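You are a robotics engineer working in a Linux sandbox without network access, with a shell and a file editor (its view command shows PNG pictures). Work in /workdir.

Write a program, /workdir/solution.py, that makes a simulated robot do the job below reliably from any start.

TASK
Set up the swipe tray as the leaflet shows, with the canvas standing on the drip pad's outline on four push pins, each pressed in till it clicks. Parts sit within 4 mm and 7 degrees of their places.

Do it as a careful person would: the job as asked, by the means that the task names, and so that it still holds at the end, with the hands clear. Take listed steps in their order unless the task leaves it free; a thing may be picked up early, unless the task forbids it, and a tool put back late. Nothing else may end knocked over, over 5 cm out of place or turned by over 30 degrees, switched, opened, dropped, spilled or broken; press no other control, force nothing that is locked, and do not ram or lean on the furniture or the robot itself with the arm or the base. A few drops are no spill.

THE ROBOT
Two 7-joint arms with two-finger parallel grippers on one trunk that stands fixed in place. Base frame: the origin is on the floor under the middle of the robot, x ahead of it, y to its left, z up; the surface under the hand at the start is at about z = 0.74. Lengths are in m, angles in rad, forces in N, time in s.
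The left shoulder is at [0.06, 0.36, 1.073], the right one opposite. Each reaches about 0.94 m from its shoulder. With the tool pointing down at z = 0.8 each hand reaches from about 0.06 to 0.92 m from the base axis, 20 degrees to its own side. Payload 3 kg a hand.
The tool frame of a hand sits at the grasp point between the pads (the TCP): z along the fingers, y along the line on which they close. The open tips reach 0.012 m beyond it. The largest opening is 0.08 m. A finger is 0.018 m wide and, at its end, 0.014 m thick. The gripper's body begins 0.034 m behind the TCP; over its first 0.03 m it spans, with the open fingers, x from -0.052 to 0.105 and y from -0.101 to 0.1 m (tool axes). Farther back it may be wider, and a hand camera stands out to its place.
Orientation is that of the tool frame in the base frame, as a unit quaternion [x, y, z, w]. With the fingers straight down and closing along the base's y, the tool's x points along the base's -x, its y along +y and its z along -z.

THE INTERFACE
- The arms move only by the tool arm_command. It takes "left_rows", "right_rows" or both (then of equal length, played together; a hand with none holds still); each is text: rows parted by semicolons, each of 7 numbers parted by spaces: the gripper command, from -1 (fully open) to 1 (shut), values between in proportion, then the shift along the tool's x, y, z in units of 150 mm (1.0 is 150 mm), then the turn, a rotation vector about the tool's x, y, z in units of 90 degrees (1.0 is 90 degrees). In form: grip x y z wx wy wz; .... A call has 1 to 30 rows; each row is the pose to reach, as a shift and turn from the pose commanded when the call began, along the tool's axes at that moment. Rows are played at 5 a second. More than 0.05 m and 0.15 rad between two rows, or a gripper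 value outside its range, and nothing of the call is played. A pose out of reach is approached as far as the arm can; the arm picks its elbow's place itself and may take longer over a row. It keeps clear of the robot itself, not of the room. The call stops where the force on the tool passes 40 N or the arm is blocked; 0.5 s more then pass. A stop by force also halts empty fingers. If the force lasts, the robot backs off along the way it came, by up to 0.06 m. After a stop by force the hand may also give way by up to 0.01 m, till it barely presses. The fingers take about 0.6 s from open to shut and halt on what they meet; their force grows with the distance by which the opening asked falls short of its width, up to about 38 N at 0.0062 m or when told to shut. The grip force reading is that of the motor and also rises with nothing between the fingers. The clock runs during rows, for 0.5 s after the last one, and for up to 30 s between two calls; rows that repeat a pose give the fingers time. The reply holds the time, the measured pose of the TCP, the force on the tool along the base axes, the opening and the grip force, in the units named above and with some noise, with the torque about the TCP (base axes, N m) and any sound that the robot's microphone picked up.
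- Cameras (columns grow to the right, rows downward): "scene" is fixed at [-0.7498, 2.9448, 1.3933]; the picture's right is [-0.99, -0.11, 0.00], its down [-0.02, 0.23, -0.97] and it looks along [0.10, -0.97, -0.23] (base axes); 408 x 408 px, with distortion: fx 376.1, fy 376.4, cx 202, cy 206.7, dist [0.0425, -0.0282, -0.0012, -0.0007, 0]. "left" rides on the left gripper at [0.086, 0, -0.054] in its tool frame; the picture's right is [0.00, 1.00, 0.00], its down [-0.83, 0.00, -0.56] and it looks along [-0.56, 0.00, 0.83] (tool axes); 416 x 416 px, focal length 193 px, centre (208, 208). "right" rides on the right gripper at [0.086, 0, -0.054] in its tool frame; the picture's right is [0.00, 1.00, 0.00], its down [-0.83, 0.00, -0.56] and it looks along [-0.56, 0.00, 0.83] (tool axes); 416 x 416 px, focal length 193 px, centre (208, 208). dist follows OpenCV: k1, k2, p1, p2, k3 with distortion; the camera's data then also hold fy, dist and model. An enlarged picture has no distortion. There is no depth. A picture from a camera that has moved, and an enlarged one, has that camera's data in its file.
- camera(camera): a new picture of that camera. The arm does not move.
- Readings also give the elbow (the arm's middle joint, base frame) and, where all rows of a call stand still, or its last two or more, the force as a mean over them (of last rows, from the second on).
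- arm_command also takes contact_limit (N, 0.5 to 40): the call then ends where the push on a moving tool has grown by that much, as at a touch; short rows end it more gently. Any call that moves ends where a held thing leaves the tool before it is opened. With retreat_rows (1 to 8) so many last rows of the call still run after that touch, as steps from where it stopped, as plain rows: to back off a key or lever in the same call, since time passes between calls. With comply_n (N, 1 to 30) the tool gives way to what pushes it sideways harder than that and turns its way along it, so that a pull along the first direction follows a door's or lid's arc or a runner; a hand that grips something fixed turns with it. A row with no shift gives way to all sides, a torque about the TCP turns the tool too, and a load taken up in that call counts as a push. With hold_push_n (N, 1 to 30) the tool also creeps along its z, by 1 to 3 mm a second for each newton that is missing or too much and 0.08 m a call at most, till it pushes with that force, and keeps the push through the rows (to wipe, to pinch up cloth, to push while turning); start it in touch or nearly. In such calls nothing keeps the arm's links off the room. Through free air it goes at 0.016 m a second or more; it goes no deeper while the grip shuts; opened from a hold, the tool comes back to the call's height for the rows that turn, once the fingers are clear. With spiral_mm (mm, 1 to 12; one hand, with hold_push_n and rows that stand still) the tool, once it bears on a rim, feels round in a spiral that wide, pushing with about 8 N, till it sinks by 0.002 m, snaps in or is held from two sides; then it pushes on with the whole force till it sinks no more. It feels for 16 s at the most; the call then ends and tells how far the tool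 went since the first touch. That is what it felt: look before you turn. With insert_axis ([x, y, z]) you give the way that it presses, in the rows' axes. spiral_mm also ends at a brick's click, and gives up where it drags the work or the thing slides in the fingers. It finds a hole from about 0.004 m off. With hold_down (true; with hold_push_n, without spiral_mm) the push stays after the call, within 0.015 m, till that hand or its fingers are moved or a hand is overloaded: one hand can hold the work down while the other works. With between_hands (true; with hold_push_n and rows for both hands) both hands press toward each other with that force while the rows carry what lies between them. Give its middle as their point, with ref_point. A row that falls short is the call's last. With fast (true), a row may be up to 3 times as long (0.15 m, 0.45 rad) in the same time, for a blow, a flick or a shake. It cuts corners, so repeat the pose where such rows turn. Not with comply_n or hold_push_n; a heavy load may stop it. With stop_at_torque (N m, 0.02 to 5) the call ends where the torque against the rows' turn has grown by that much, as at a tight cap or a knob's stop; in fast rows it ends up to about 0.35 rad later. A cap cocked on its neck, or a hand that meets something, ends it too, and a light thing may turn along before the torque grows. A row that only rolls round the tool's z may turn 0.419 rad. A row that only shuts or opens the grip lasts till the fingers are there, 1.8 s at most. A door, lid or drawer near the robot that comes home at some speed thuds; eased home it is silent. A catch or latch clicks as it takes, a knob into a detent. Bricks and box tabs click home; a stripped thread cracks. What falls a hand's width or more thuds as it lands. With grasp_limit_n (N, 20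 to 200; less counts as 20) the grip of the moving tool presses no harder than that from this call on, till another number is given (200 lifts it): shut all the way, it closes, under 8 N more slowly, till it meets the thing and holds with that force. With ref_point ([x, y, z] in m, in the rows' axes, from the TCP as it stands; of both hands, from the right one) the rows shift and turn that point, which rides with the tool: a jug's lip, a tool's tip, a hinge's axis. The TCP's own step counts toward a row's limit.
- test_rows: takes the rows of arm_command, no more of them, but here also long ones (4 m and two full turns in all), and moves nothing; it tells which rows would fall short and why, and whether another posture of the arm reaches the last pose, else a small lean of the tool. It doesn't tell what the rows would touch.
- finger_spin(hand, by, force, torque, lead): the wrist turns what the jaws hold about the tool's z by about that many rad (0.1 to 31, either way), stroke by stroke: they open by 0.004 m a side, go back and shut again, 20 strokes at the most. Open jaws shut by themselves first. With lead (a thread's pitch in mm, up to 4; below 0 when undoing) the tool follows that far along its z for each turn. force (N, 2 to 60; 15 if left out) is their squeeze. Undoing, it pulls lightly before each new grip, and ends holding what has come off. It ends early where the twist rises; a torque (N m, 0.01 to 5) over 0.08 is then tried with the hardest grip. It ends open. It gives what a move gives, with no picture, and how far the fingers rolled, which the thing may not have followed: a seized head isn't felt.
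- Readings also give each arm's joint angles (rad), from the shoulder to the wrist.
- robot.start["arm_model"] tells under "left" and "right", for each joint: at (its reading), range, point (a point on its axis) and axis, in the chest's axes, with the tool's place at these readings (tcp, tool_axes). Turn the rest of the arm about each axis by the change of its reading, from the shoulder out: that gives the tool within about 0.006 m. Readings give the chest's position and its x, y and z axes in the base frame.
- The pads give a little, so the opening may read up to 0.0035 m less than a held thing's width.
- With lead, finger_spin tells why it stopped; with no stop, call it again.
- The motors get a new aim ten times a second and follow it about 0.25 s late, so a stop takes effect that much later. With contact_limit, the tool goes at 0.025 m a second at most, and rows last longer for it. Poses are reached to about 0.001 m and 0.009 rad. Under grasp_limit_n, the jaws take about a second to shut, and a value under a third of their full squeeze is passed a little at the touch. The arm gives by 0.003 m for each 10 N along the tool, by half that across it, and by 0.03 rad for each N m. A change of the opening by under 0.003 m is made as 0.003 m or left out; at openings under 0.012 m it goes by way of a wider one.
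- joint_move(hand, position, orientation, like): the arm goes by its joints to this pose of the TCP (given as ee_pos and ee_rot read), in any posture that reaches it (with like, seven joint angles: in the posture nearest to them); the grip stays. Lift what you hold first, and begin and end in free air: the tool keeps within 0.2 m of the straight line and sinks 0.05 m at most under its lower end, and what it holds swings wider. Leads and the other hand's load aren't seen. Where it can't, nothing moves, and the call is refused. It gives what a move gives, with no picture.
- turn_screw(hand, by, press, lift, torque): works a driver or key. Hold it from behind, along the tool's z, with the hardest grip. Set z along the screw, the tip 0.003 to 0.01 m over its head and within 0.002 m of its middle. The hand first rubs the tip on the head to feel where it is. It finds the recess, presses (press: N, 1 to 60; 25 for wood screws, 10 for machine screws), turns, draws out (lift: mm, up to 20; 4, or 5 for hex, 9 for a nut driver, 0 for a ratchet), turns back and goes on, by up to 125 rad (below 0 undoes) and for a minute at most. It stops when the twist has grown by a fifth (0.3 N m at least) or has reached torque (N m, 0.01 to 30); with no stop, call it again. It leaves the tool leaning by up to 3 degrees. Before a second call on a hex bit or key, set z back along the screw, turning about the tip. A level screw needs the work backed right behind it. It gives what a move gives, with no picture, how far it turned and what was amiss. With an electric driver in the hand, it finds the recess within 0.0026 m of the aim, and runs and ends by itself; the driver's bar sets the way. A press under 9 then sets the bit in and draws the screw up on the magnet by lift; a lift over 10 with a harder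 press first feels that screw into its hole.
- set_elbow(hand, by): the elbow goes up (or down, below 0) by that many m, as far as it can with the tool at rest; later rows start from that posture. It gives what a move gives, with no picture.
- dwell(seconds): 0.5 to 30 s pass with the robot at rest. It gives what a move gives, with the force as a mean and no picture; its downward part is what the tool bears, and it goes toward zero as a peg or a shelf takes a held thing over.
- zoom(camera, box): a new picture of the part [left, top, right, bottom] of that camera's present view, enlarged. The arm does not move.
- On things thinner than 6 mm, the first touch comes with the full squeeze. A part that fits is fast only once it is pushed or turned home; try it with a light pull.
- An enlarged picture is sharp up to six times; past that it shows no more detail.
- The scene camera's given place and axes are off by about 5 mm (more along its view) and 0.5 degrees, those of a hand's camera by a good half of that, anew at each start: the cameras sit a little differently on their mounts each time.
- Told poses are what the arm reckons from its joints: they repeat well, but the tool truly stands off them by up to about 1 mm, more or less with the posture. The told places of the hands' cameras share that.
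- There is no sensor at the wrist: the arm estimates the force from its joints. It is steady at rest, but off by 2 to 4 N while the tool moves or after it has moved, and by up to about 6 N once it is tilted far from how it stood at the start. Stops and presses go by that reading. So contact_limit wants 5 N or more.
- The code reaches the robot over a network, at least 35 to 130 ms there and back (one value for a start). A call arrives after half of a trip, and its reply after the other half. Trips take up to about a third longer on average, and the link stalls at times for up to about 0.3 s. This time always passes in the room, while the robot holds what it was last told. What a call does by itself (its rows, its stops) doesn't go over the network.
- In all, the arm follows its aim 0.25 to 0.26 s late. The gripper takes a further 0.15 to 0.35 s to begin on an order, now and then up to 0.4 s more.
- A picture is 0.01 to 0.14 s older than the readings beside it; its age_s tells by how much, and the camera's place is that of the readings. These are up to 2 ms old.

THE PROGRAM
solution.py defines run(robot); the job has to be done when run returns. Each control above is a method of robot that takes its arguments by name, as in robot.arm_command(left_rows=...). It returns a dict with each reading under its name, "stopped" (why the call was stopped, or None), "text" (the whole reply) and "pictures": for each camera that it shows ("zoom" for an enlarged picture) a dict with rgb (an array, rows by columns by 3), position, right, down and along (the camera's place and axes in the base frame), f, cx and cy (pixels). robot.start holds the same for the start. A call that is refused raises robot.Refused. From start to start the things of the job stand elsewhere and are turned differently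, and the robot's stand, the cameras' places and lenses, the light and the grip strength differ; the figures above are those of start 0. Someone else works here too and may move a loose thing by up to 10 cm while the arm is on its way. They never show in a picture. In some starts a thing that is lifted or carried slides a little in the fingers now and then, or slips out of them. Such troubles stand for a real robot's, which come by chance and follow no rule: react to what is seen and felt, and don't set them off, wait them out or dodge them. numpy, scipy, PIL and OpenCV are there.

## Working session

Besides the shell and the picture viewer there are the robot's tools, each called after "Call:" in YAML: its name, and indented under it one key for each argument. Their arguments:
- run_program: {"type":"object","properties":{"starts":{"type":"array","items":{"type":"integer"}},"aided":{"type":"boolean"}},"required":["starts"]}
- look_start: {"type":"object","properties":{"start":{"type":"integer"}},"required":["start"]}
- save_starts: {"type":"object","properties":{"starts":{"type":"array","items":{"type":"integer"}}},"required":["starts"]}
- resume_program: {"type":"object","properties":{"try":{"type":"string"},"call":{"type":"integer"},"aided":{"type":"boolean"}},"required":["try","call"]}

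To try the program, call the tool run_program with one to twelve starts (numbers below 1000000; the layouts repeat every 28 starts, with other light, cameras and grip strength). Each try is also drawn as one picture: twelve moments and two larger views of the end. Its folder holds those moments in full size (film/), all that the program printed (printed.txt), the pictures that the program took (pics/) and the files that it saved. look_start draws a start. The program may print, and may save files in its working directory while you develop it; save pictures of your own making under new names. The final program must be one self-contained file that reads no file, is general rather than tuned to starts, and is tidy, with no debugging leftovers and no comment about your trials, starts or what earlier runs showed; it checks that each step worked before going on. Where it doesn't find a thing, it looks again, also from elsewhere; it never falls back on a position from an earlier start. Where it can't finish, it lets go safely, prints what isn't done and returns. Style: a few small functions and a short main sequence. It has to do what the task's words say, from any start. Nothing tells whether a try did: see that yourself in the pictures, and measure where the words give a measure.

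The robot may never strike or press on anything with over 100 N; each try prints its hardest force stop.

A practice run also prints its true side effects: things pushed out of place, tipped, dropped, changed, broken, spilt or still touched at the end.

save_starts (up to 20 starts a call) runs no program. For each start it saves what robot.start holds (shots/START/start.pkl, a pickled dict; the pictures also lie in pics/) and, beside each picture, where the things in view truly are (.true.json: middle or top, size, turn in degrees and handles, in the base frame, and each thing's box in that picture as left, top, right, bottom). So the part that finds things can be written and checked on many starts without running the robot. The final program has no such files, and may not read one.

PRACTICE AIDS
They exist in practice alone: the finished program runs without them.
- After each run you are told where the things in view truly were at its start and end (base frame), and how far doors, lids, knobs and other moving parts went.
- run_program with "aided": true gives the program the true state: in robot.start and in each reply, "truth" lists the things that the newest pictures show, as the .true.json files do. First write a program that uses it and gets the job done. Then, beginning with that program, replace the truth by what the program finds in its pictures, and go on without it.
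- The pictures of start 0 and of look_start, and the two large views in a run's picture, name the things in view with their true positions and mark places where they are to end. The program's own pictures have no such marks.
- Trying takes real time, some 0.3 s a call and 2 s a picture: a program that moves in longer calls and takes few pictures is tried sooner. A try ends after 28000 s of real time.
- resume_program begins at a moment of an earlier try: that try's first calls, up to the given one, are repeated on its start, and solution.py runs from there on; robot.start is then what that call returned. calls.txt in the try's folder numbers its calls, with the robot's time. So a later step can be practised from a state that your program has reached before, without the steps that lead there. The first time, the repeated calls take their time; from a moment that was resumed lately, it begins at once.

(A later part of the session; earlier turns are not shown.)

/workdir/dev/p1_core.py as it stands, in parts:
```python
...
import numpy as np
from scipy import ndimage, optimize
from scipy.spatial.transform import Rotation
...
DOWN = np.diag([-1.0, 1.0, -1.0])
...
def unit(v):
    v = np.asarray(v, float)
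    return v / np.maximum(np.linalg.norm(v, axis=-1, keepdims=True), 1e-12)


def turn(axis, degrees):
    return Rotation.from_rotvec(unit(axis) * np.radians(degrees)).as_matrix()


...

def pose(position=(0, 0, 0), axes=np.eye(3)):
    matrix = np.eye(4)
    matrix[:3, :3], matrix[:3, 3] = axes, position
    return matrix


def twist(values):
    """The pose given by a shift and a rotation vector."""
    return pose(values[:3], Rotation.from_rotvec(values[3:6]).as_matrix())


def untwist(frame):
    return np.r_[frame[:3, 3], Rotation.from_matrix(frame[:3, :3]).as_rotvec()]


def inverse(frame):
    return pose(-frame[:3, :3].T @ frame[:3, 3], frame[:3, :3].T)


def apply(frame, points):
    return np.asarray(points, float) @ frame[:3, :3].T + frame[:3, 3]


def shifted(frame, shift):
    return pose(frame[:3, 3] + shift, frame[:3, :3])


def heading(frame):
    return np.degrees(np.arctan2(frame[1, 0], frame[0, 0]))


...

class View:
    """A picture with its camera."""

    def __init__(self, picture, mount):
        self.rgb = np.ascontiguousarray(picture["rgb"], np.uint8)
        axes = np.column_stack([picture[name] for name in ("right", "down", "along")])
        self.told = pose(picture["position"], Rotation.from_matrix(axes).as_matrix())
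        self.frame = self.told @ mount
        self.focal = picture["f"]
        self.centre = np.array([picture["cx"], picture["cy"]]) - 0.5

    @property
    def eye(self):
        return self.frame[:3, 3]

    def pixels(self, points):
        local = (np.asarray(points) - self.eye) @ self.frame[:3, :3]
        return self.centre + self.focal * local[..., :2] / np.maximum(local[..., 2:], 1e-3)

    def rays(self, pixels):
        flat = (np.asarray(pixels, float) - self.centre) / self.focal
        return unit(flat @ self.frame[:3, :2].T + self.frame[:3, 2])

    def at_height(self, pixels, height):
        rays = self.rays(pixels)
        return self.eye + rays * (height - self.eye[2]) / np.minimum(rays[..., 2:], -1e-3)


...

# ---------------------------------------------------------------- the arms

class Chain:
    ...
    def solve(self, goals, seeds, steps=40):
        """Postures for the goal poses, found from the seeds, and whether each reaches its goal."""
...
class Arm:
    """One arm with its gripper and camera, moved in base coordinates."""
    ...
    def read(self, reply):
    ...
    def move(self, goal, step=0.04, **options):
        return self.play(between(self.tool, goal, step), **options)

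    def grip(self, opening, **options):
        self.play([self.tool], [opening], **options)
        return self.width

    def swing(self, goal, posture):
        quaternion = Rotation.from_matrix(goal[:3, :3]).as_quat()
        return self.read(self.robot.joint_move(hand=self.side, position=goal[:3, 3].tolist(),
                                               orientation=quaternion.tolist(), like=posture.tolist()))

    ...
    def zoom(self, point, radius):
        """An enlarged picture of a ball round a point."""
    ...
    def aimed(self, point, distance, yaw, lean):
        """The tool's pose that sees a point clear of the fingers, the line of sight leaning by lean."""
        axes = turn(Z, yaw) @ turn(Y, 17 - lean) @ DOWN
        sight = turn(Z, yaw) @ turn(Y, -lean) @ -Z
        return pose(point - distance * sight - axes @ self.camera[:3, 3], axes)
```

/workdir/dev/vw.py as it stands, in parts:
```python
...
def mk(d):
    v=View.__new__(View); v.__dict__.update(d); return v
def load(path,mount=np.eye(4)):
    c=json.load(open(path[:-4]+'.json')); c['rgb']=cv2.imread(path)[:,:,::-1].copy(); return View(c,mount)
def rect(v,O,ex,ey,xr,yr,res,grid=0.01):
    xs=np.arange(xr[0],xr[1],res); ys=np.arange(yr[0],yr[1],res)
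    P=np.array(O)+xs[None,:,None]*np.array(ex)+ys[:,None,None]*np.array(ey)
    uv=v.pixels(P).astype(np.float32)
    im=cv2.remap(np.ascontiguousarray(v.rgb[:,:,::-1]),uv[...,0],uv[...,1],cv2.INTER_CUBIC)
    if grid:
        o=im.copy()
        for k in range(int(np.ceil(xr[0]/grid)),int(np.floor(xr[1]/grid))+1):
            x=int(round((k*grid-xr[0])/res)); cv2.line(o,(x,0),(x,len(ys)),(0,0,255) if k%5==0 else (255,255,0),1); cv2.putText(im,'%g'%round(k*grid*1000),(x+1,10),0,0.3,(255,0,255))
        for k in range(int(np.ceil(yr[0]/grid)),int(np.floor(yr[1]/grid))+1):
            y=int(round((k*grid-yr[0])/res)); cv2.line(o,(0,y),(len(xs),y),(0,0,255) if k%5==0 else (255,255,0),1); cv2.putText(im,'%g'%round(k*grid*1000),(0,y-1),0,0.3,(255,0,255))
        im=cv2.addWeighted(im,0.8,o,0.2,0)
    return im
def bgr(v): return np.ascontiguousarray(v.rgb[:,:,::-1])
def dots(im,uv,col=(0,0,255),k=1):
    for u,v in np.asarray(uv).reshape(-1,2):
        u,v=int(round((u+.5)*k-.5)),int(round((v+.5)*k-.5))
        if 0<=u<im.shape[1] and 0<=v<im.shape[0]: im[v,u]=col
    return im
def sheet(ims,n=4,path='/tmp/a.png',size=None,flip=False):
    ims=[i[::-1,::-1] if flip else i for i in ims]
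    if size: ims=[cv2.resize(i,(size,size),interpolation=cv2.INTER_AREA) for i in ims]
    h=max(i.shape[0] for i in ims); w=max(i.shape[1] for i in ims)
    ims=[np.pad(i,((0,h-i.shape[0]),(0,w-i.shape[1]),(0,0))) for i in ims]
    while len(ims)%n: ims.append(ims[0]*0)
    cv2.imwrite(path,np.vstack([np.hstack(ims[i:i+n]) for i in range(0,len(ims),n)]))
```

```bash
cd /workdir; cat > dev/t1.py <<'E'
import pickle,time
def run(robot):
    L,R=Arm(robot,'left'),Arm(robot,'right')
    tray=np.array([t for t in robot.start['truth'] if t['name']=='swipe tray'][0]['centre']); pad=np.array([tray[0]-0.043,tray[1],0.7528])
    out={'truth':robot.start['truth']}
    home={'left':pose([0.35,0.45,1.08],DOWN),'right':pose([0.35,-0.45,1.08],DOWN)}
    L.move(home['left']); R.move(home['right'])
    def go(A,g):
        q,ok=A.chain.solve(g,A.posture[None])
        if not ok[0]: print('noik'); return
        A.swing(g,q[0])
    for A,s in ((L,-1),(R,1)):
        go(A,A.aimed(pad,0.25,0,0)); out[A.side]=vars(A.zoom(pad,0.15))
        g=pose(pad+[0.0,0,0.09],turn(Y,45)@DOWN); go(A,g)
        out[A.side+'_f']=[]
        for w in (0.08,0.0):
            A.grip(w); out[A.side+'_f'].append((A.tool,vars(A.zoom(A.tool[:3,3],0.06 if w else 0.02))))
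            if w: out[A.side+'_f'].append((A.tool,vars(A.zoom(apply(A.tool,[0,0.045,0]),0.018))))
        A.grip(0.08); A.move(shifted(A.tool,[0,0,.1]))
        o=np.array([*tray[:2],0])
        vs=[]
        if s<0: T=[([-0.043,0.155,0.765],0.06,0.17,0,0),([-0.043,0.155,0.765],0.06,0.2,90,55),([-0.043,0.155,0.765],0.06,0.2,0,55),([0.125,0.3,0.76],0.1,0.2,0,0),([0.125,0.3,0.76],0.1,0.2,0,50)]
        else: T=[([-0.043,-0.16,0.79],0.04,0.17,0,0),([-0.043,-0.16,0.78],0.04,0.2,0,55),([0.1,-0.11,0.76],0.1,0.2,0,0),([0.1,-0.11,0.76],0.1,0.2,0,55),([0.147,-0.265,0.79],0.055,0.2,0,50),([0.147,-0.265,0.79],0.055,0.2,-90,45),([0.145,-0.361,0.82],0.08,0.22,0,55),([-0.004,-0.248,0.775],0.04,0.2,-90,65)]
        for P,r,d,yaw,lean in T:
            go(A,A.aimed(o+P,d,yaw,lean)); vs.append(vars(A.zoom(o+P,r)))
        out[A.side+'_g']=vs
        go(A,home[A.side])
    pickle.dump(out,open('o.pkl','wb'))
E
cat dev/p1_core.py dev/t1.py > solution.py
```

```text
(no output)
```

Call:
run_program:
  starts: [0]
  aided: true

```text
start 0: the program ran to its end; ended at 65 s after 49 calls; force stops 0; side effects: none; picture: runs/009_start0/film.png
truly, at the start (base frame, m): small blank canvas middle [0.49, 0.27, 0.757], turned 0.0 degrees; white paint pot middle [0.516, -0.283, 0.771], turned 25.0 degrees; copper paint pot middle [0.749, -0.365, 0.761], turned 46.0 degrees; teal paint pot middle [0.608, -0.362, 0.771], turned -77.0 degrees; navy paint pot middle [0.398, -0.299, 0.771], turned -76.0 degrees; umber paint pot middle [0.519, -0.419, 0.771], turned 114.0 degrees; swipe card middle [0.667, -0.3, 0.787], turned 0.0 degrees; dotting stylus middle [0.665, -0.396, 0.814], turned -90.0 degrees; giant push pin middle [0.512, 0.399, 0.752], turned 14.0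 degrees; giant push pin middle [0.652, 0.423, 0.752], turned 70.0 degrees; giant push pin middle [0.671, 0.253, 0.761], turned -122.0 degrees; giant push pin middle [0.719, 0.332, 0.756], turned -25.0 degrees; swipe tray middle [0.52, -0.035, 0.773], turned -90.0 degrees; swipe board middle [0.535, -0.035, 0.767], turned -90.0 degrees; swipe tray leaflet middle [0.869, -0.048, 0.873], turned -91.0 degrees
truly, at the end (base frame, m): small blank canvas middle [0.484, 0.27, 0.757], turned -3.0 degrees; white paint pot middle [0.485, -0.284, 0.771], turned 22.0 degrees; copper paint pot middle [0.749, -0.365, 0.762], turned 44.0 degrees; teal paint pot middle [0.573, -0.367, 0.771], turned -80.0 degrees; navy paint pot middle [0.367, -0.295, 0.771], turned -79.0 degrees; umber paint pot middle [0.483, -0.42, 0.771], turned 112.0 degrees; yellow paint pot middle [0.398, -0.486, 0.761], turned -161.0 degrees; swipe card middle [0.633, -0.307, 0.787], turned -3.0 degrees; dotting stylus middle [0.624, -0.401, 0.814], turned 157.0 degrees; giant push pin middle [0.512, 0.399, 0.752], turned 14.0 degrees; giant push pin middle [0.652, 0.423, 0.752], turned 70.0 degrees; giant push pin middle [0.664, 0.244, 0.761], turned -125.0 degrees; giant push pin middle [0.719, 0.332, 0.756], turned -25.0 degrees
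noik
```

```bash
cd /workdir; python3 -c "
from dev.vw import *
o=pickle.load(open('runs/009_start0/o.pkl','rb'))
sheet([bgr(mk(o['left']))]+[bgr(mk(v[1])) for v in o['left_f']]+[bgr(mk(v)) for v in o['left_g']]+[bgr(mk(o['right']))]+[bgr(mk(v)) for v in o['right_g']],n=6,size=270)
"; cat runs/009_start0/calls.txt | tr '\n' ';'
```

```text
1 1.8 s arm_command;2 4.9 s arm_command;3 8.0 s joint_move;4 8.0 s zoom;5 9.2 s joint_move;6 10.0 s arm_command;7 10.0 s zoom;8 10.1 s zoom;9 11.4 s arm_command;10 11.5 s zoom;11 13.0 s arm_command;12 14.2 s arm_command;13 16.0 s joint_move;14 16.1 s zoom;15 20.0 s joint_move;16 20.0 s zoom;17 23.2 s joint_move;18 23.2 s zoom;19 26.3 s joint_move;20 26.4 s zoom;21 29.4 s joint_move;22 29.4 s zoom;23 32.3 s joint_move;24 35.9 s joint_move;25 35.9 s zoom;26 37.1 s joint_move;27 37.9 s arm_command;28 38.0 s zoom;29 38.0 s zoom;30 39.5 s arm_command;31 39.6 s zoom;32 41.1 s arm_command;33 43.0 s arm_command;34 44.7 s joint_move;35 44.7 s zoom;36 44.8 s zoom;37 46.8 s joint_move;38 46.9 s zoom;39 49.9 s joint_move;40 49.9 s zoom;41 52.2 s joint_move;42 52.3 s zoom;43 55.0 s joint_move;44 55.0 s zoom;45 57.7 s joint_move;46 57.8 s zoom;47 61.0 s joint_move;48 61.0 s zoom;49 65.4 s joint_move;
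```

View /tmp/a.png

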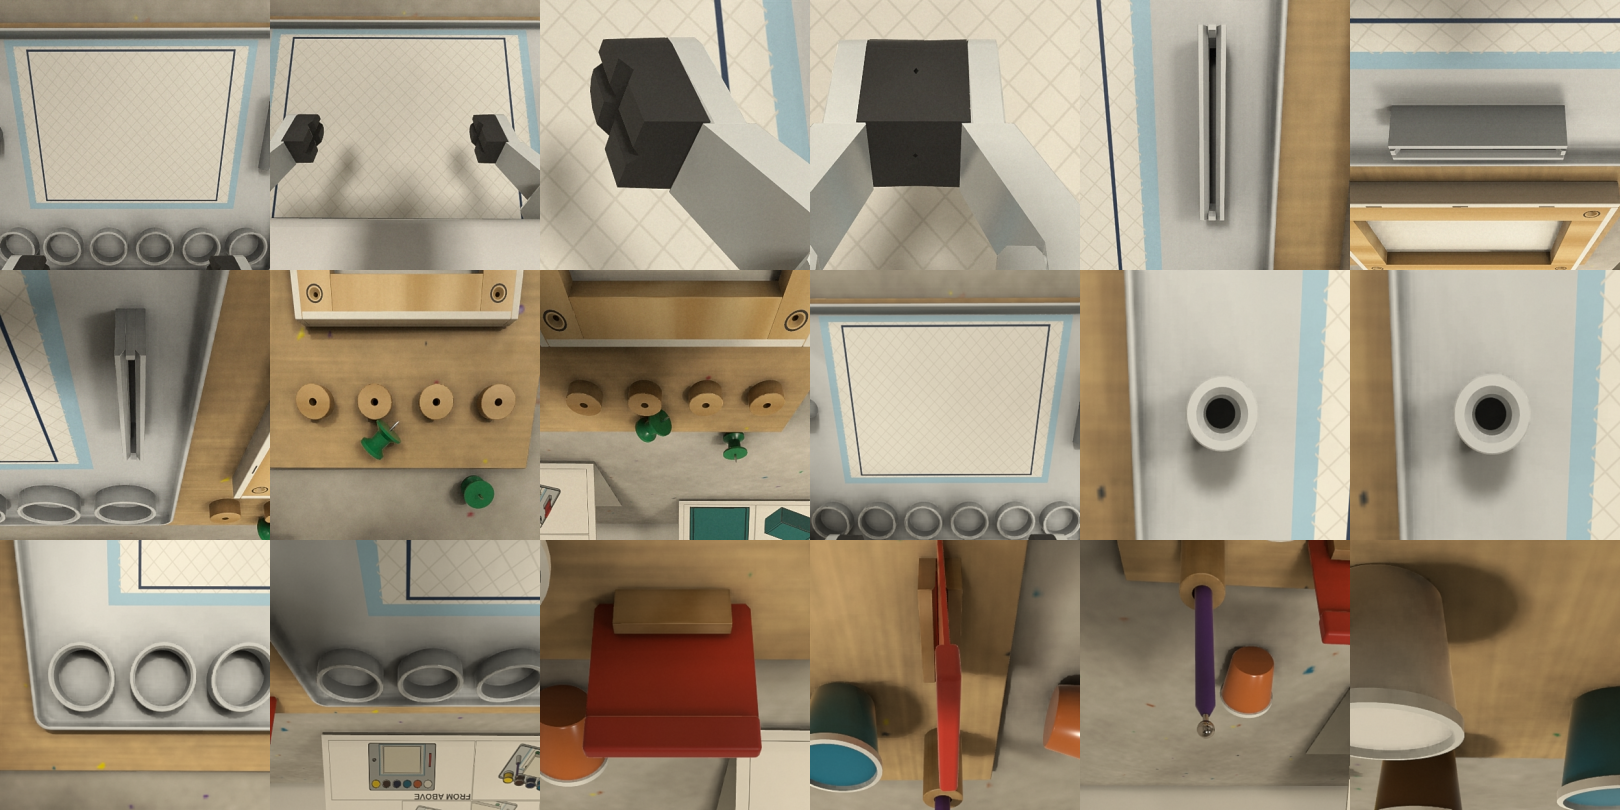

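```bash
cd /workdir; cat > /tmp/x.py <<'E'
from dev.vw import *
o=pickle.load(open('runs/009_start0/o.pkl','rb'))
M={'left':twist(np.array([5.0,2.4,0.8,1.6,-2.5,-2.4])/1e3),'right':twist(np.array([0.5,-2.1,2.9,2.7,0,-1.2])/1e3)}
def V(h,i):
    v=mk(o[h+'_g'][i]); v.frame=v.told@M[h]; return v
O=np.array([0.477,-0.035,0.7528])
a=rect(V('left',0),O+[0,0,0.022],X,Y,(-.05,.05),(.14,.2),0.00018,0.005)
b=rect(V('left',1),O+[0,0.15,0],X,-Z,(-.05,.05),(-.04,.015),0.00018,0.005)
c=rect(V('right',0),O+[0,0,0.045],X,Y,(-.05,.05),(-.195,-.14),0.00018,0.005)
d=rect(V('right',2),O+[0,0,0.014],Y,X,(-.2,-.05),(.1,.19),0.00027,0.005)
e=rect(V('left',3),[0.477,-0.035,0.762],Y,X,(.21,.42),(.08,.205),0.00038,0.01)
f=rect(V('right',4),[0.667,-0.3,0.749],Y,-Z,(-.05,.05),(-.085,.005),0.00025,0.005)
sheet([a,b,c,d,e,f],3)
E
python3 - < /tmp/x.py
```

```text
(no output)
```

View /tmp/a.png

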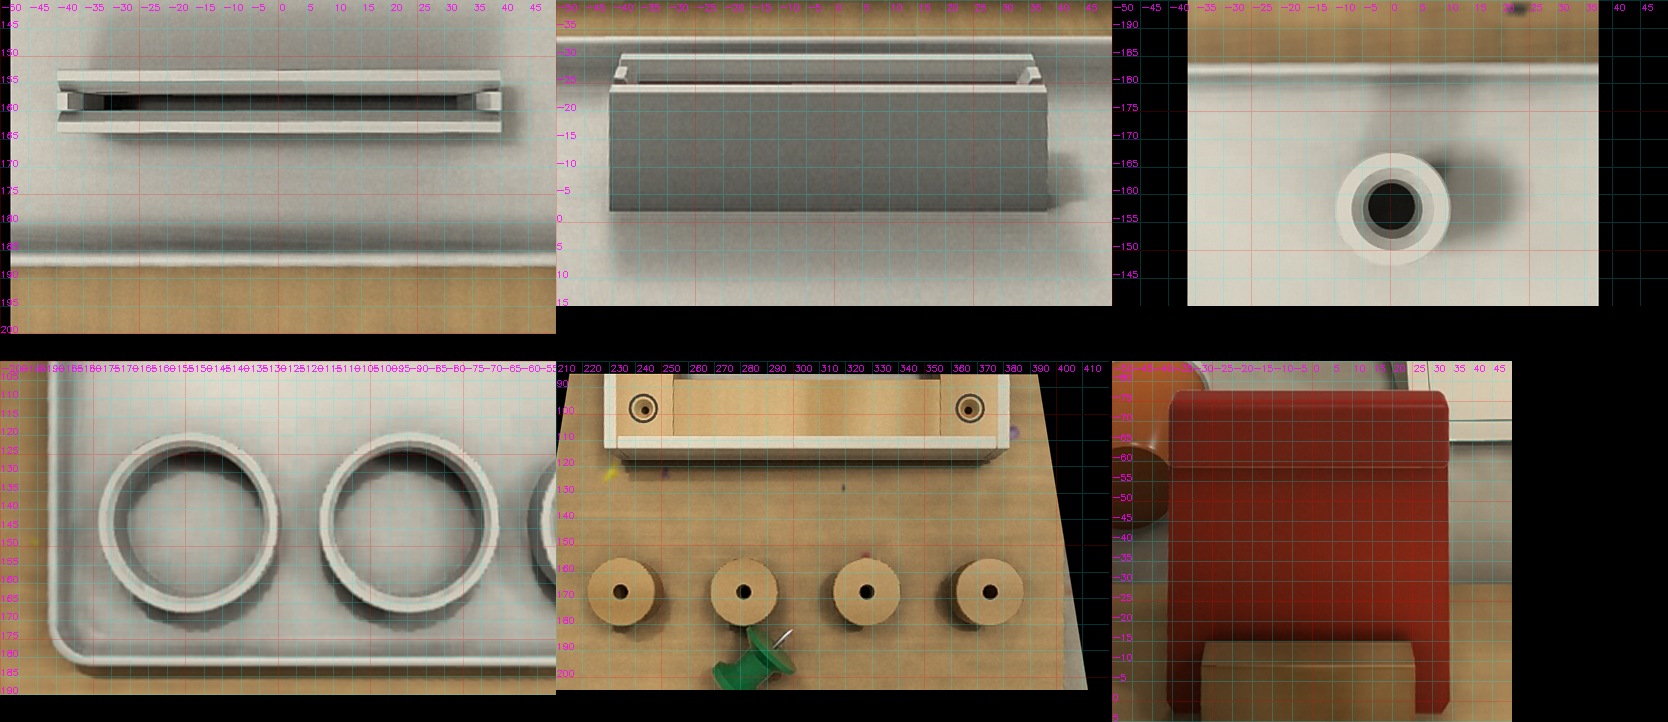

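```bash
cd /workdir; cat > /tmp/x.py <<'E'
from dev.vw import *
o=pickle.load(open('runs/009_start0/o.pkl','rb'))
M={'left':twist(np.array([5.0,2.4,0.8,1.6,-2.5,-2.4])/1e3),'right':twist(np.array([0.5,-2.1,2.9,2.7,0,-1.2])/1e3)}
ims=[]
for h in M:
    T,v=o[h+'_f'][1]; v=mk(v); v.frame=v.told@M[h]
    for x in (0.0088,-0.0088):
        ims.append(rect(v,apply(T,[x,0,0]),T[:3,1],-T[:3,2],(.03,.06),(-.014,.012),0.00008,0.002))
    T,v=o[h+'_f'][2]; v=mk(v); v.frame=v.told@M[h]
    for x in (0.0088,-0.0088):
        ims.append(rect(v,apply(T,[x,0,0]),T[:3,1],-T[:3,2],(-.015,.015),(-.014,.012),0.00008,0.002))
sheet(ims,4)
E
python3 - < /tmp/x.py
```

```text
(no output)
```

View /tmp/a.png

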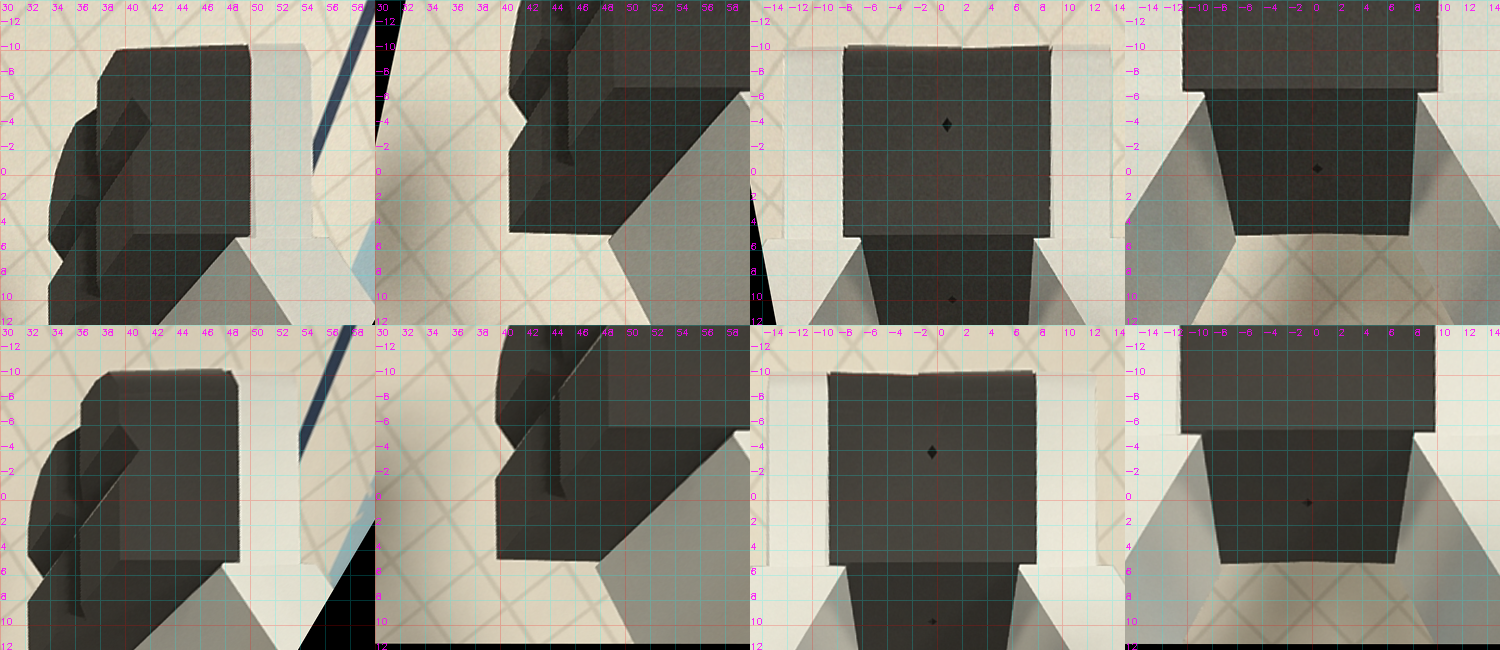

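```bash
cd /workdir
cat > /tmp/x.py <<'E'
from dev.vw import *
o=pickle.load(open('runs/009_start0/o.pkl','rb')); o7=pickle.load(open('runs/007_start0/o.pkl','rb'))
M={'left':twist(np.array([5.0,1.9,0.8,1.6,-2.5,-2.4])/1e3),'right':twist(np.array([0.9,-2.1,2.9,2.7,0,-1.2])/1e3)}
def V(h,i):
    v=mk(o[h+'_g'][i]); v.frame=v.told@M[h]; return v
def side(v,c,a,xr,yr,res,g):
    a=unit(a); e=unit(np.cross(a,np.array(c)-v.eye)); return rect(v,c,a,e,xr,yr,res,g)
v=View(o7['pin'],M['left'])
ax=turn(Z,14)@turn(X,94)@Z; print(ax)
a=side(v,[0.512,0.399,0.752],ax,(-.02,.02),(-.017,.017),0.00007,0.002)
v=V('left',3); ax=turn(Z,-122)@turn(X,94)@Z; print(ax)
b=side(V('right',6),[0.665,-0.396,0.814],Z,(-.03,.07),(-.02,.02),0.00018,0.005)
c=side(V('right',6),[0.749,-0.365,0.761],[np.sin(np.radians(80)),0,np.cos(np.radians(80))],(-.03,.03),(-.03,.03),0.00012,0.005)
d=side(V('right',7),[0.485,-0.284,0.771],Z,(-.03,.03),(-.03,.03),0.00012,0.005)
e=side(V('right',5),[0.667,-0.3,0.787],Z,(-.045,.05),(-.015,.015),0.00018,0.005)
sheet([a,b,c,d,e],3)
E
python3 - < /tmp/x.py
```

```text
[ 0.2413 -0.9679 -0.0698]
[-0.846   0.5286 -0.0698]
```

View /tmp/a.png

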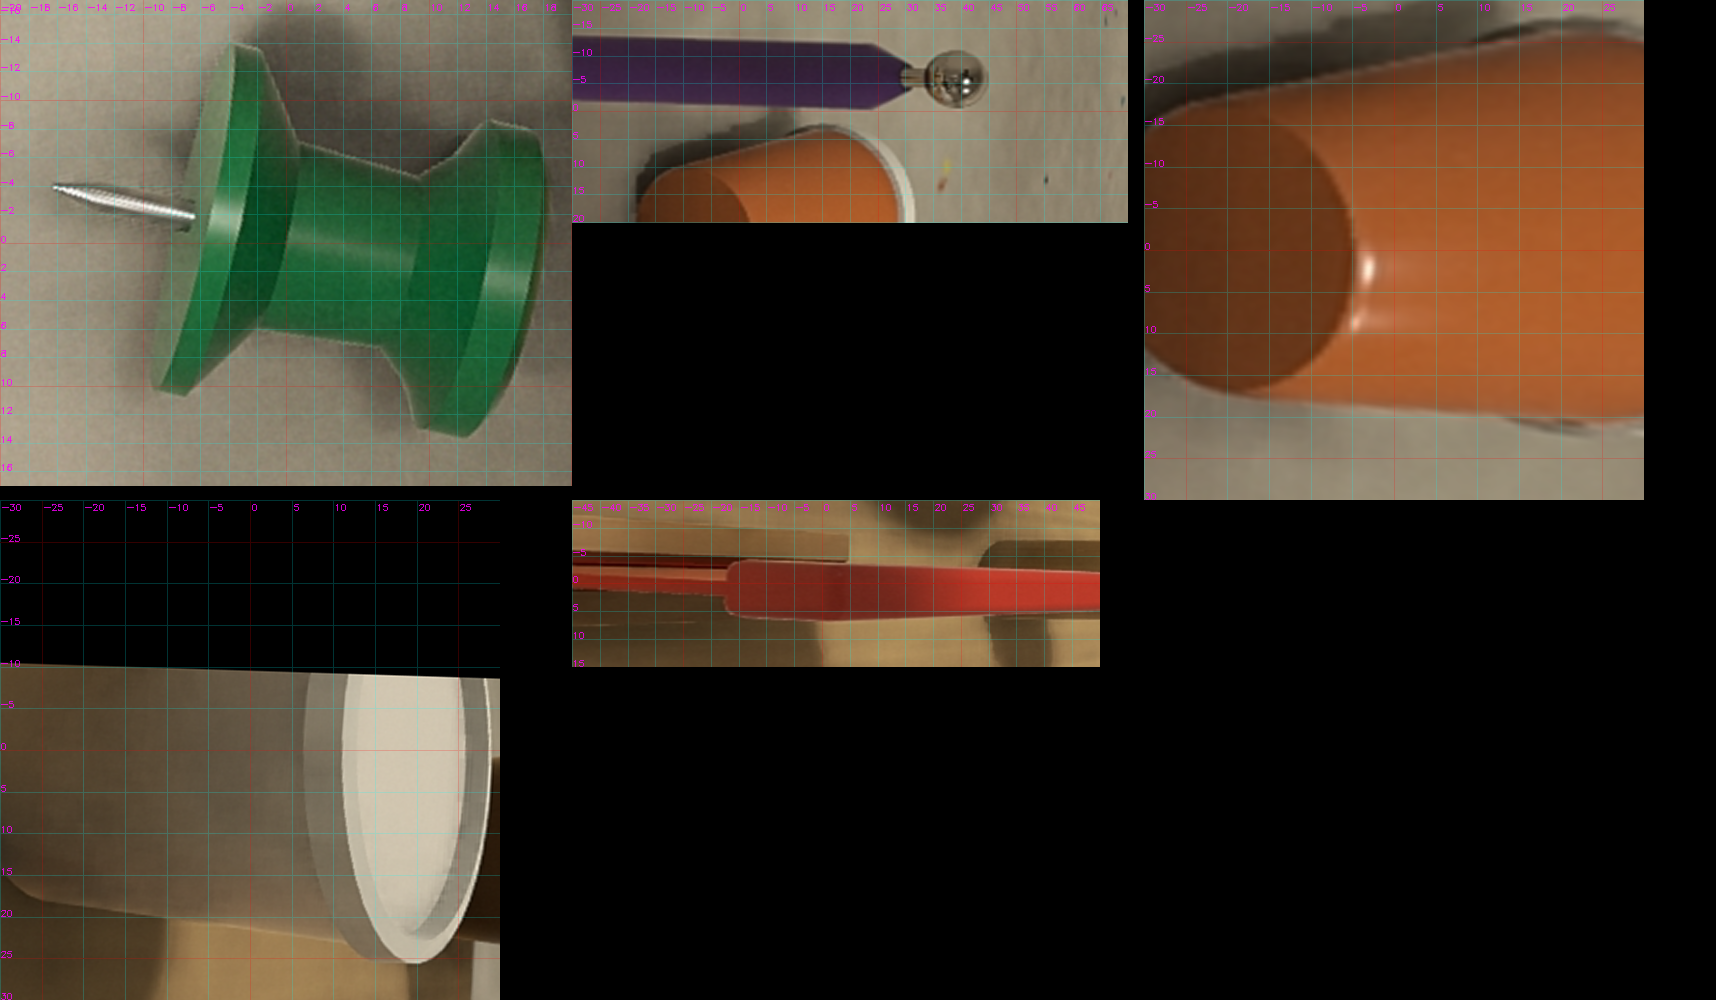

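```bash
cd /workdir; python3 - <<'E'
s=open('dev/p1_core.py').read()
a=s.index('class View:'); b=s.index('# ---------------------------------------------------------------- the arms')
open('dev/p1_core.py','w').write(s[:a].rstrip()+'''


def mm(*values):
    return np.array(values, float) / 1000


def aligning(source, target):
    """The least rotation that takes one direction to another."""
    return Rotation.align_vectors([target], [source])[0].as_matrix()


def grid(*ranges):
    return np.stack(np.meshgrid(*ranges, indexing="ij"), -1).reshape(-1, len(ranges))


def spaced(low, high, step):
    return np.linspace(low, high, int(np.ceil((high - low) / step - 1e-6)) + 1)


''')
open('dev/p4_arm.py','w').write(s[b:]+'\n\n')
E
cat > dev/p2_shapes.py <<'E'
# ---------------------------------------------------------------- shapes (given in mm)

class Block:
    """A box, by its extent along x, y and z."""

    def __init__(self, *spans):
        self.low, self.high = mm(*spans).T

    def holds(self, points):
        return np.all((points > self.low) & (points < self.high), -1)

    def surface(self, step):
        sides = [spaced(low, high, step) for low, high in zip(self.low, self.high)]
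        return np.concatenate([grid(*sides[:k], sides[k][[0, -1]], *sides[k + 1:]) for k in range(3)])

    def curves(self, eye):
        ends = list(zip(self.low, self.high))
        lines = [grid(*ends[:k], spaced(*ends[k], 0.004)[1:-1], *ends[k + 1:]) for k in range(3)]
        return np.concatenate(lines), np.repeat(np.eye(3), [len(line) for line in lines], 0)


class Lathe:
    """A solid of revolution about z, by heights and radii."""

    def __init__(self, *profile, at=(0, 0)):
        self.heights, self.radii = mm(*profile).T
        self.at = mm(*at, 0)

    def holds(self, points):
        points = points - self.at
        return np.hypot(points[..., 0], points[..., 1]) < np.interp(points[..., 2], self.heights, self.radii, -1, -1)

    def surface(self, step):
        corners = np.c_[np.r_[0, self.radii, 0], np.r_[self.heights[0], self.heights, self.heights[-1]]]
        profile = np.concatenate([a + np.outer(spaced(0, 1, step / (np.linalg.norm(b - a) + 1e-9)), b - a)
                                  for a, b in zip(corners, corners[1:])])
        return self.at + np.concatenate([ring(r, h, int(6.3 * r / step) + 3)[0] for r, h in profile])

    def curves(self, eye):
        """The rims, and the lines along which the flanks turn away from the eye."""
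        eye = eye - self.at
        found = [ring(r, h, 32) for r, h in zip(self.radii, self.heights)]
        for h, rise, r, flare in zip(self.heights, np.diff(self.heights), self.radii, np.diff(self.radii)):
            cosine = (r + flare / rise * (eye[2] - h)) / np.hypot(eye[0], eye[1])
            parts = spaced(0, 1, 0.002 / np.hypot(rise, flare))[1:-1, None]
            for sign in (-1, 1) if abs(cosine) < 1 else ():
                bearing = np.arctan2(eye[1], eye[0]) + sign * np.arccos(cosine)
                out = np.array([np.cos(bearing), np.sin(bearing), 0])
                line = flare * out + rise * Z
                found.append((r * out + h * Z + parts * line, unit(line) + 0 * parts))
        points, tangents = map(np.concatenate, zip(*found))
        return points + self.at, tangents


def ring(radius, height, count, at=(0, 0)):
    """Points on a level circle with their tangents, clockwise from above."""
    bearing = np.linspace(0, 2 * np.pi, count, endpoint=False)
    out = np.c_[np.cos(bearing), np.sin(bearing), 0 * bearing]
    return radius * out + [*at, height], np.cross(out, Z)


def polygon(corners, step=0.008):
    """Points along a closed line with their tangents."""
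    corners = np.asarray(corners, float)
    sides = [(a + np.outer(spaced(0, 1, step / np.linalg.norm(b - a))[1:-1], b - a), unit(b - a))
             for a, b in zip(corners, np.roll(corners, -1, 0))]
    return np.concatenate([p for p, _ in sides]), np.concatenate([t + 0 * p for p, t in sides])


def rectangle(xs, ys, height, step=0.008):
    return polygon(mm(*[(xs[i], ys[j], height) for i, j in ((0, 0), (0, 1), (1, 1), (1, 0))]), step)


def joined(*curves):
    return tuple(map(np.concatenate, zip(*curves)))


def hand_blocks(opening):
    """The gripper in its tool frame: the fingers first, then the body with its cameras."""
    fingers = []
    for inner, outer, wide, zs in ((0, 15, 9, (-8, 11.3)), (5, 21, 10, (-17, -8)), (10, 26.5, 11, (-37, -17))):
        inner, outer = inner + 500 * opening, outer + 500 * opening
        fingers += [Block((-wide, wide), ys, zs) for ys in ((inner, outer), (-outer, -inner))]
    body = [Block((-21, 21), (-104, 104), (-115, -36)), Block((-52, -28), (-17, 17), (-86, -48)),
            Block((20, 80), (-6, 6), (-102, -70)), Block((76, 99), (-14, 14), (-86, -52)),
            Block((99, 111), (-14, 14), (-82, -63)), Lathe((-265, 50), (-110, 46))]
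    return fingers, body


E
cat > dev/p3_sight.py <<'E'
# ---------------------------------------------------------------- pictures

class View:
    """A picture with its camera, and a mask of what the hand leaves free."""

    def __init__(self, picture, mount):
        self.rgb = np.asarray(picture["rgb"], np.float32)
        axes = np.column_stack([picture[name] for name in ("right", "down", "along")])
        self.told = pose(picture["position"], Rotation.from_matrix(axes).as_matrix())
        self.frame = self.told @ mount
        self.focal = picture["f"]
        self.centre = np.array([picture["cx"], picture["cy"]]) - 0.5
        self.free = np.ones(self.rgb.shape[:2], np.uint8)

    @property
    def eye(self):
        return self.frame[:3, 3]

    def pixels(self, points):
        local = (np.asarray(points) - self.eye) @ self.frame[:3, :3]
        return self.centre + self.focal * local[..., :2] / np.maximum(local[..., 2:], 0.002)

    def hide(self, points):
        """Mask the convex outline of these points."""
        cv2.fillConvexPoly(self.free, cv2.convexHull(np.round(self.pixels(points)).astype(np.int32)), 0)

    def hide_hand(self, tool, opening):
        fingers, body = hand_blocks(opening)
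        for block in fingers + body[:1]:
            self.hide(apply(tool, block.surface(1)))

    def colours(self, points, blur=0):
        """The colours seen at points in the room; NaN where they are hidden or outside."""
        image = cv2.GaussianBlur(self.rgb, (0, 0), blur) if blur > 0.4 else self.rgb
        image = np.where(self.free[..., None], image, np.float32(np.nan))
        flat = self.pixels(points).reshape(-1, 2).astype(np.float32)
        padded = np.resize(flat, (len(flat) // 2048 + 1, 2048, 2))
        found = cv2.remap(image, padded, None, cv2.INTER_LINEAR, borderValue=(np.nan,) * 4)
        return found.reshape(-1, 3)[:len(flat)].reshape(np.shape(points))


def share(first, second, floor=25):
    return (first - second) / (first + second + floor)


def green(rgb):
    r, g, b = np.moveaxis(rgb, -1, 0)
    return np.clip(5 * np.minimum(share(g, r) - 0.03, 1.5 * share(g, b)), 0, 1)


def red(rgb):
    r, g, b = np.moveaxis(rgb, -1, 0)
    return np.clip(6 * (share(r, g) - 0.2), 0, 1) * np.clip(3 - 8 * share(g, b), 0, 1)


def purple(rgb):
    r, g, b = np.moveaxis(rgb, -1, 0)
    return np.clip(10 * np.minimum(share(b, g), 2 * share(r, g)), 0, 1)


def wooden(rgb):
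    return 6 * share(rgb[..., 0], rgb[..., 2])


def dark(rgb):
    return -np.log(rgb.mean(-1) + 10)


def edge_of(feature):
    """A cue: the feature is stronger inside an edge than outside."""
    return lambda inner, middle, outer: feature(inner) - feature(outer)


def line_of(feature, sign=1):
    """A cue: the feature is stronger (or weaker) on a line than on both its sides."""
    return lambda inner, middle, outer: np.minimum(sign * (feature(middle) - feature(inner)),
                                                   sign * (feature(middle) - feature(outer)))


def any_edge(inner, middle, outer):
    return 4 * np.linalg.norm(share(inner, outer), axis=-1)


class Model:
    """What a thing looks like: solids whose outline shows by a cue, and marks that show by their own."""

    def __init__(self, solids, cue=None, marks=()):
        self.solids, self.cue, self.marks = solids, cue, marks
        self.skin = np.concatenate([solid.surface(0.0008) for solid in solids])
        self.hull = self.skin[spatial.ConvexHull(self.skin).vertices]
        self.radius = np.linalg.norm(self.hull, axis=1).max()

    def outline(self, eye):
        points, tangents = joined(*[solid.curves(eye) for solid in self.solids])
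        rays = unit(points - eye)
        normals = unit(np.cross(tangents, rays))
        depths = 2 * self.radius * np.linspace(-1, 1, 41) ** 3
        along = points[:, None] + depths[:, None] * rays[:, None]
        outer, inner = (np.any([solid.holds(along + side * normals[:, None]).any(1) for solid in self.solids], 0)
                        for side in (0.0004, -0.0004))
        keep = outer != inner
        return points[keep], np.where(inner[keep, None], normals[keep], -normals[keep])

    def edges(self, frame, view):
        """For each cue the points to look at, their normals across the line of sight, and its width."""
        eye = apply(inverse(frame), view.eye)
        found = [(*self.outline(eye), self.cue, 0)] if self.cue else []
        for (points, tangents), cue, width in self.marks:
            found.append((points, unit(np.cross(tangents, points - eye)), cue, width))
        return [(apply(frame, points), normals @ frame[:3, :3].T, cue, width) for points, normals, cue, width in found]


def trace(view, points, normals, cue, width, reach):
    """How far along each normal the cue is strongest, and how strong it is there (NaN where hidden)."""
    pixel = np.linalg.norm(points.mean(0) - view.eye) / view.focal
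    step = max(reach / 16, pixel / 4)
    gap = int(np.ceil(max(width, 1.3 * pixel, reach / 8) / step))
    count = max(int(reach / step), 3)
    offsets = step * np.arange(-count - gap, count + gap + 1)
    colours = view.colours(points[:, None] + offsets[:, None] * normals[:, None])
    colours = ndimage.convolve1d(colours, np.ones(gap | 1) / (gap | 1), axis=1, mode="nearest")
    response = cue(colours[:, :-2 * gap], colours[:, gap:-gap], colours[:, 2 * gap:])
    hidden = np.isnan(response[:, count - 1:count + 2]).any(1)
    response, offsets = np.nan_to_num(response), offsets[gap:-gap]
    best = (response / (response.max(1, keepdims=True) + 0.3) * (1 - 0.4 * (offsets / reach) ** 2)).argmax(1)
    strength = response[np.arange(len(best)), best]
    near = np.abs(np.arange(len(offsets)) - best[:, None]) <= gap
    weights = near * np.maximum(response - 0.6 * strength[:, None], 0) + 1e-9
    return weights @ offsets / weights.sum(1), np.where(hidden, np.nan, strength)


def observe(model, frame, view, reach, visible=None):
    """The model's edges in a view: points, normals, how far off they show and how clearly."""
    found = []
    for points, normals, cue, width in model.edges(frame, view):
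        offsets, strength = trace(view, points, normals, cue, width, reach)
        seen = ~np.isnan(strength) & (visible(points, view) if visible else True)
        found.append((points[seen], normals[seen], offsets[seen], np.clip(5 * strength[seen] - 0.25, 0, 1)))
    return joined(*found)


def levers(points, normals, frame):
    """How far points move along their normals for a small twist of a frame that carries them."""
    return np.c_[normals @ frame[:3, :3], np.cross(points - frame[:3, 3], normals) @ frame[:3, :3]]


def robust_solve(rows, offsets, weights, scale, stiffness):
    change = np.zeros(rows.shape[1])
    for spread in scale * np.array([2, 1, 0.7, 0.5, 0.4]):
        trust = weights / (1 + ((offsets - rows @ change) / spread) ** 2) ** 2
        change = np.linalg.solve(rows.T @ (rows * trust[:, None]) + np.diag(stiffness), rows.T @ (trust * offsets))
    return change


FREE = np.array([1, 1, 1, 1e-4, 1e-4, 1e-4]) * 0.02
ROUND = FREE + [0, 0, 0, 0, 0, 1e6]
LEVEL = FREE + [0, 0, 0, 1e6, 1e6, 0]
FLAT = LEVEL + [0, 0, 1e6, 0, 0, 0]


def fit(model, frame, views, reaches=(4, 2, 1, 1), stiffness=FREE, visible=None):
    """Move a model onto its edges in the views; gives its frame and the share of its edges that agree."""
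    for reach in mm(*reaches):
        points, normals, offsets, weights = joined(*[observe(model, frame, view, reach, visible) for view in views])
        rows = levers(points, normals, frame)
        change = robust_solve(rows, offsets, weights, reach / 2, stiffness)
        frame = frame @ twist(change)
    agree = weights * np.exp(-((offsets - rows @ change) / (0.4 * reach)) ** 2)
    return frame, agree.sum() / max(len(agree), 30)


def search(model, frames, shifts, views, slack):
    """Try every frame with every shift; gives each frame's best score and place, the best first."""
    results = []
    for frame in frames:
        total, count = 0, 0
        for view in views:
            blur = 0.4 * slack * view.focal / np.linalg.norm(frame[:3, 3] - view.eye)
            for points, normals, cue, width in model.edges(frame, view):
                pick = slice(None, None, len(points) // 40 + 1)
                spots, across = points[pick] + shifts[:, None], max(width, slack) * normals[pick]
                response = cue(*view.colours(np.array([spots - across, spots, spots + across]), blur))
                total = total + np.nansum(np.sqrt(np.clip(response, 0, 1)), 1)
                count = count + np.sum(np.where(np.isnan(response), 0.3, 1), 1)
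        scores = total / count
        results.append((scores.max(), shifted(frame, shifts[scores.argmax()])))
    return sorted(results, key=lambda result: -result[0])


E
sed -i 's/^from scipy import ndimage, optimize/from scipy import ndimage, optimize, spatial/' dev/p1_core.py
cat > dev/p5_things.py <<'E'
# ---------------------------------------------------------------- the things of the job
# The board's frame has its origin in the middle of the pad's outline, with the wells toward +x.

TABLE, BOARD_TOP, TRAY_FLOOR = mm(-12.8, -3.8, -0.8)
WELLS = {colour: (143.5, 150 - 60 * k) for k, colour in enumerate(("white", "copper", "teal", "navy", "umber", "yellow"))}
SOCKETS = [(168, y) for y in (234, 281, 328, 375)]
HOLES = [(x, y) for x in (-86.5, 86.5) for y in (-61, 61)]

OUTLINE = (rectangle((-81.1, 81.1), (-107.1, 107.1), 0), line_of(dark), 0.0022)
PAD = Model([Block((-90, 90), (-130, 130), (-1, 0))], marks=[OUTLINE])

PIN_PROFILE = ((-11.5, 12.5), (-9.5, 12.5), (-6, 6.7), (3, 6.3), (6.5, 11), (9.8, 11), (11.5, 3))
PIN = Model([Lathe(*PIN_PROFILE)], edge_of(green))
POT = Model([Lathe((-22.5, 17.5), (17.4, 23), (17.5, 25), (22.5, 25))], any_edge)


def fingertips():
    """The edges of the two open finger pads that the hand's own camera sees."""
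    edges = [((8.8, 41.5, 10.25), (8.8, 47.5, 10.25), Z), ((8.8, 49.4, -3), (8.8, 49.4, 8), Y),
             ((-8.8, 41.5, -4.8), (-8.8, 46.5, -4.8), -Z), ((-8.8, 40.1, -3.5), (-8.8, 40.1, 0.5), -Y)]
    points, tangents = [], []
    for (start, end, out), mirror in itertools.product(edges, ([1, 1, 1], [1, -1, 1])):
        points.append(np.linspace(mm(*start), mm(*end), 6) * mirror)
        tangents.append(np.tile(np.cross(out * mirror, X), (6, 1)))
    return Model([Block((-9, 9), (-50, 50), (-5, 10))], marks=[((np.concatenate(points), np.concatenate(tangents)), edge_of(dark), 0)])


FINGERTIPS = fingertips()


def calibrate(pad, views, tool, fingers):
    """The true place of a camera on its mount and the pad's frame, from views of the pad and of the fingers."""
    mount = np.eye(4)
    for reach in mm(12, 8, 5, 3, 2, 1.5):
        rows, offsets, weights = [], [], []
        for view in views + [fingers]:
            view.frame = view.told @ mount
            model, frame = (FINGERTIPS, tool) if view is fingers else (PAD, pad)
            points, normals, off, clear = observe(model, frame, view, min(reach, 0.008) if view is fingers else reach)
            gain = 3 if view is fingers else 1
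            rows.append(np.c_[-levers(points, normals, view.frame), levers(points, normals, pad) * (view is not fingers)])
            offsets.append(off)
            weights.append(clear * gain ** 2)
        rows, offsets, weights = map(np.concatenate, (rows, offsets, weights))
        change = robust_solve(rows, offsets, weights, max(reach, 0.003), np.r_[FREE, LEVEL])
        mount, pad = mount @ twist(change[:6]), pad @ twist(change[6:])
    return mount, pad, np.sqrt(np.average((offsets - rows @ change) ** 2, weights=weights))
E
python3 - <<'E'
import re
s=open('/workdir/dev/vw.py').read()
s=s.replace("v.__dict__.update(d); return v","v.__dict__.update(d); v.rgb=v.rgb.astype(np.float32); v.free=d.get('free',np.ones(v.rgb.shape[:2],np.uint8)); return v")
s=s.replace("np.ascontiguousarray(v.rgb[:,:,::-1])","np.ascontiguousarray(v.rgb[:,:,::-1]).astype(np.uint8)")
s+='''
def draw(v,model,frame,im=None,col=(0,0,255),k=1):
    im=cv2.resize(bgr(v),None,fx=k,fy=k) if im is None else im
    for p,n,c,w in model.edges(frame,v): dots(im,v.pixels(p),col,k)
    return im
'''
open('/workdir/dev/vw.py','w').write(s)
E
cat > /tmp/x.py <<'E'
from dev.vw import *
for st in (0,5):
  o=pickle.load(open(f'runs/008_start{st}/o.pkl','rb'))
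  tray=np.array([t for t in o['truth'] if t['name']=='swipe tray'][0]['centre'])
  for h in ('left','right'):
    T,f=o[h+'_f'][0]; 
    for idx in ([0,1,2,3,4,5,6],[3,2,5],[3,2,6]):
        vs=[mk(o[h][i]) for i in idx]; t=time.time()
        m,pad,r=calibrate(pose([tray[0]-.04,tray[1]+.003,.75]),vs,T,mk(f))
        print(st,h,(untwist(m)*1e3).round(1),((pad[:3,3]-[*tray[:2],0])*1e3).round(1),round(heading(pad),2),round(r*1e3,2),round(time.time()-t,2))
E
python3 - < /tmp/x.py
```

```text
0 left [ 5.   2.   0.4  0.7 -6.3  1.2] [-43.5  -0.9 753.1] -0.3 0.16 0.1
0 left [ 4.4  2.   0.3  1.  -2.5 -2.2] [-43.6  -0.8 753.1] -0.04 0.13 0.04
0 left [ 4.3  2.   0.3  0.8 -1.8 -2.1] [-43.5  -0.8 753. ] -0.04 0.13 0.05
0 right [ 1.7 -1.7  3.4  4.7 -5.8  8.1] [-42.9   0.7 752.1] -0.67 0.44 0.09
0 right [ 0.9 -1.8  3.3  2.9 -0.3  4.6] [-42.    0.3 752.9] -0.42 0.31 0.04
0 right [ 0.  -1.9  3.4  2.1  6.9  2.7] [-42.3   1.7 752.5] -0.12 0.32 0.04
5 left [ 0.4  0.  -2.1 -1.4  4.5 -6.5] [-43.3   0.3 752.5] 0.14 0.22 0.08
5 left [ 0.4 -0.2 -2.2 -2.9  4.3 -6.8] [-43.1   0.1 752.7] 0.12 0.17 0.04
5 left [ 0.2 -0.1 -2.3 -1.9  5.8 -7.9] [-43.3   0.2 752.6] 0.25 0.18 0.04
5 right [-1.3 -2.8  1.6 -2.6 -4.1  2.6] [-42.8  -0.1 752.6] -0.03 0.25 0.09
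5 right [-0.7 -3.1  1.4 -4.3 -7.8  5. ] [-42.7  -0.2 752.8] -0.22 0.2 0.04
5 right [-1.2 -2.9  1.4 -2.6 -3.7  4.4] [-43.2   0.1 752.4] -0.08 0.17 0.04
```

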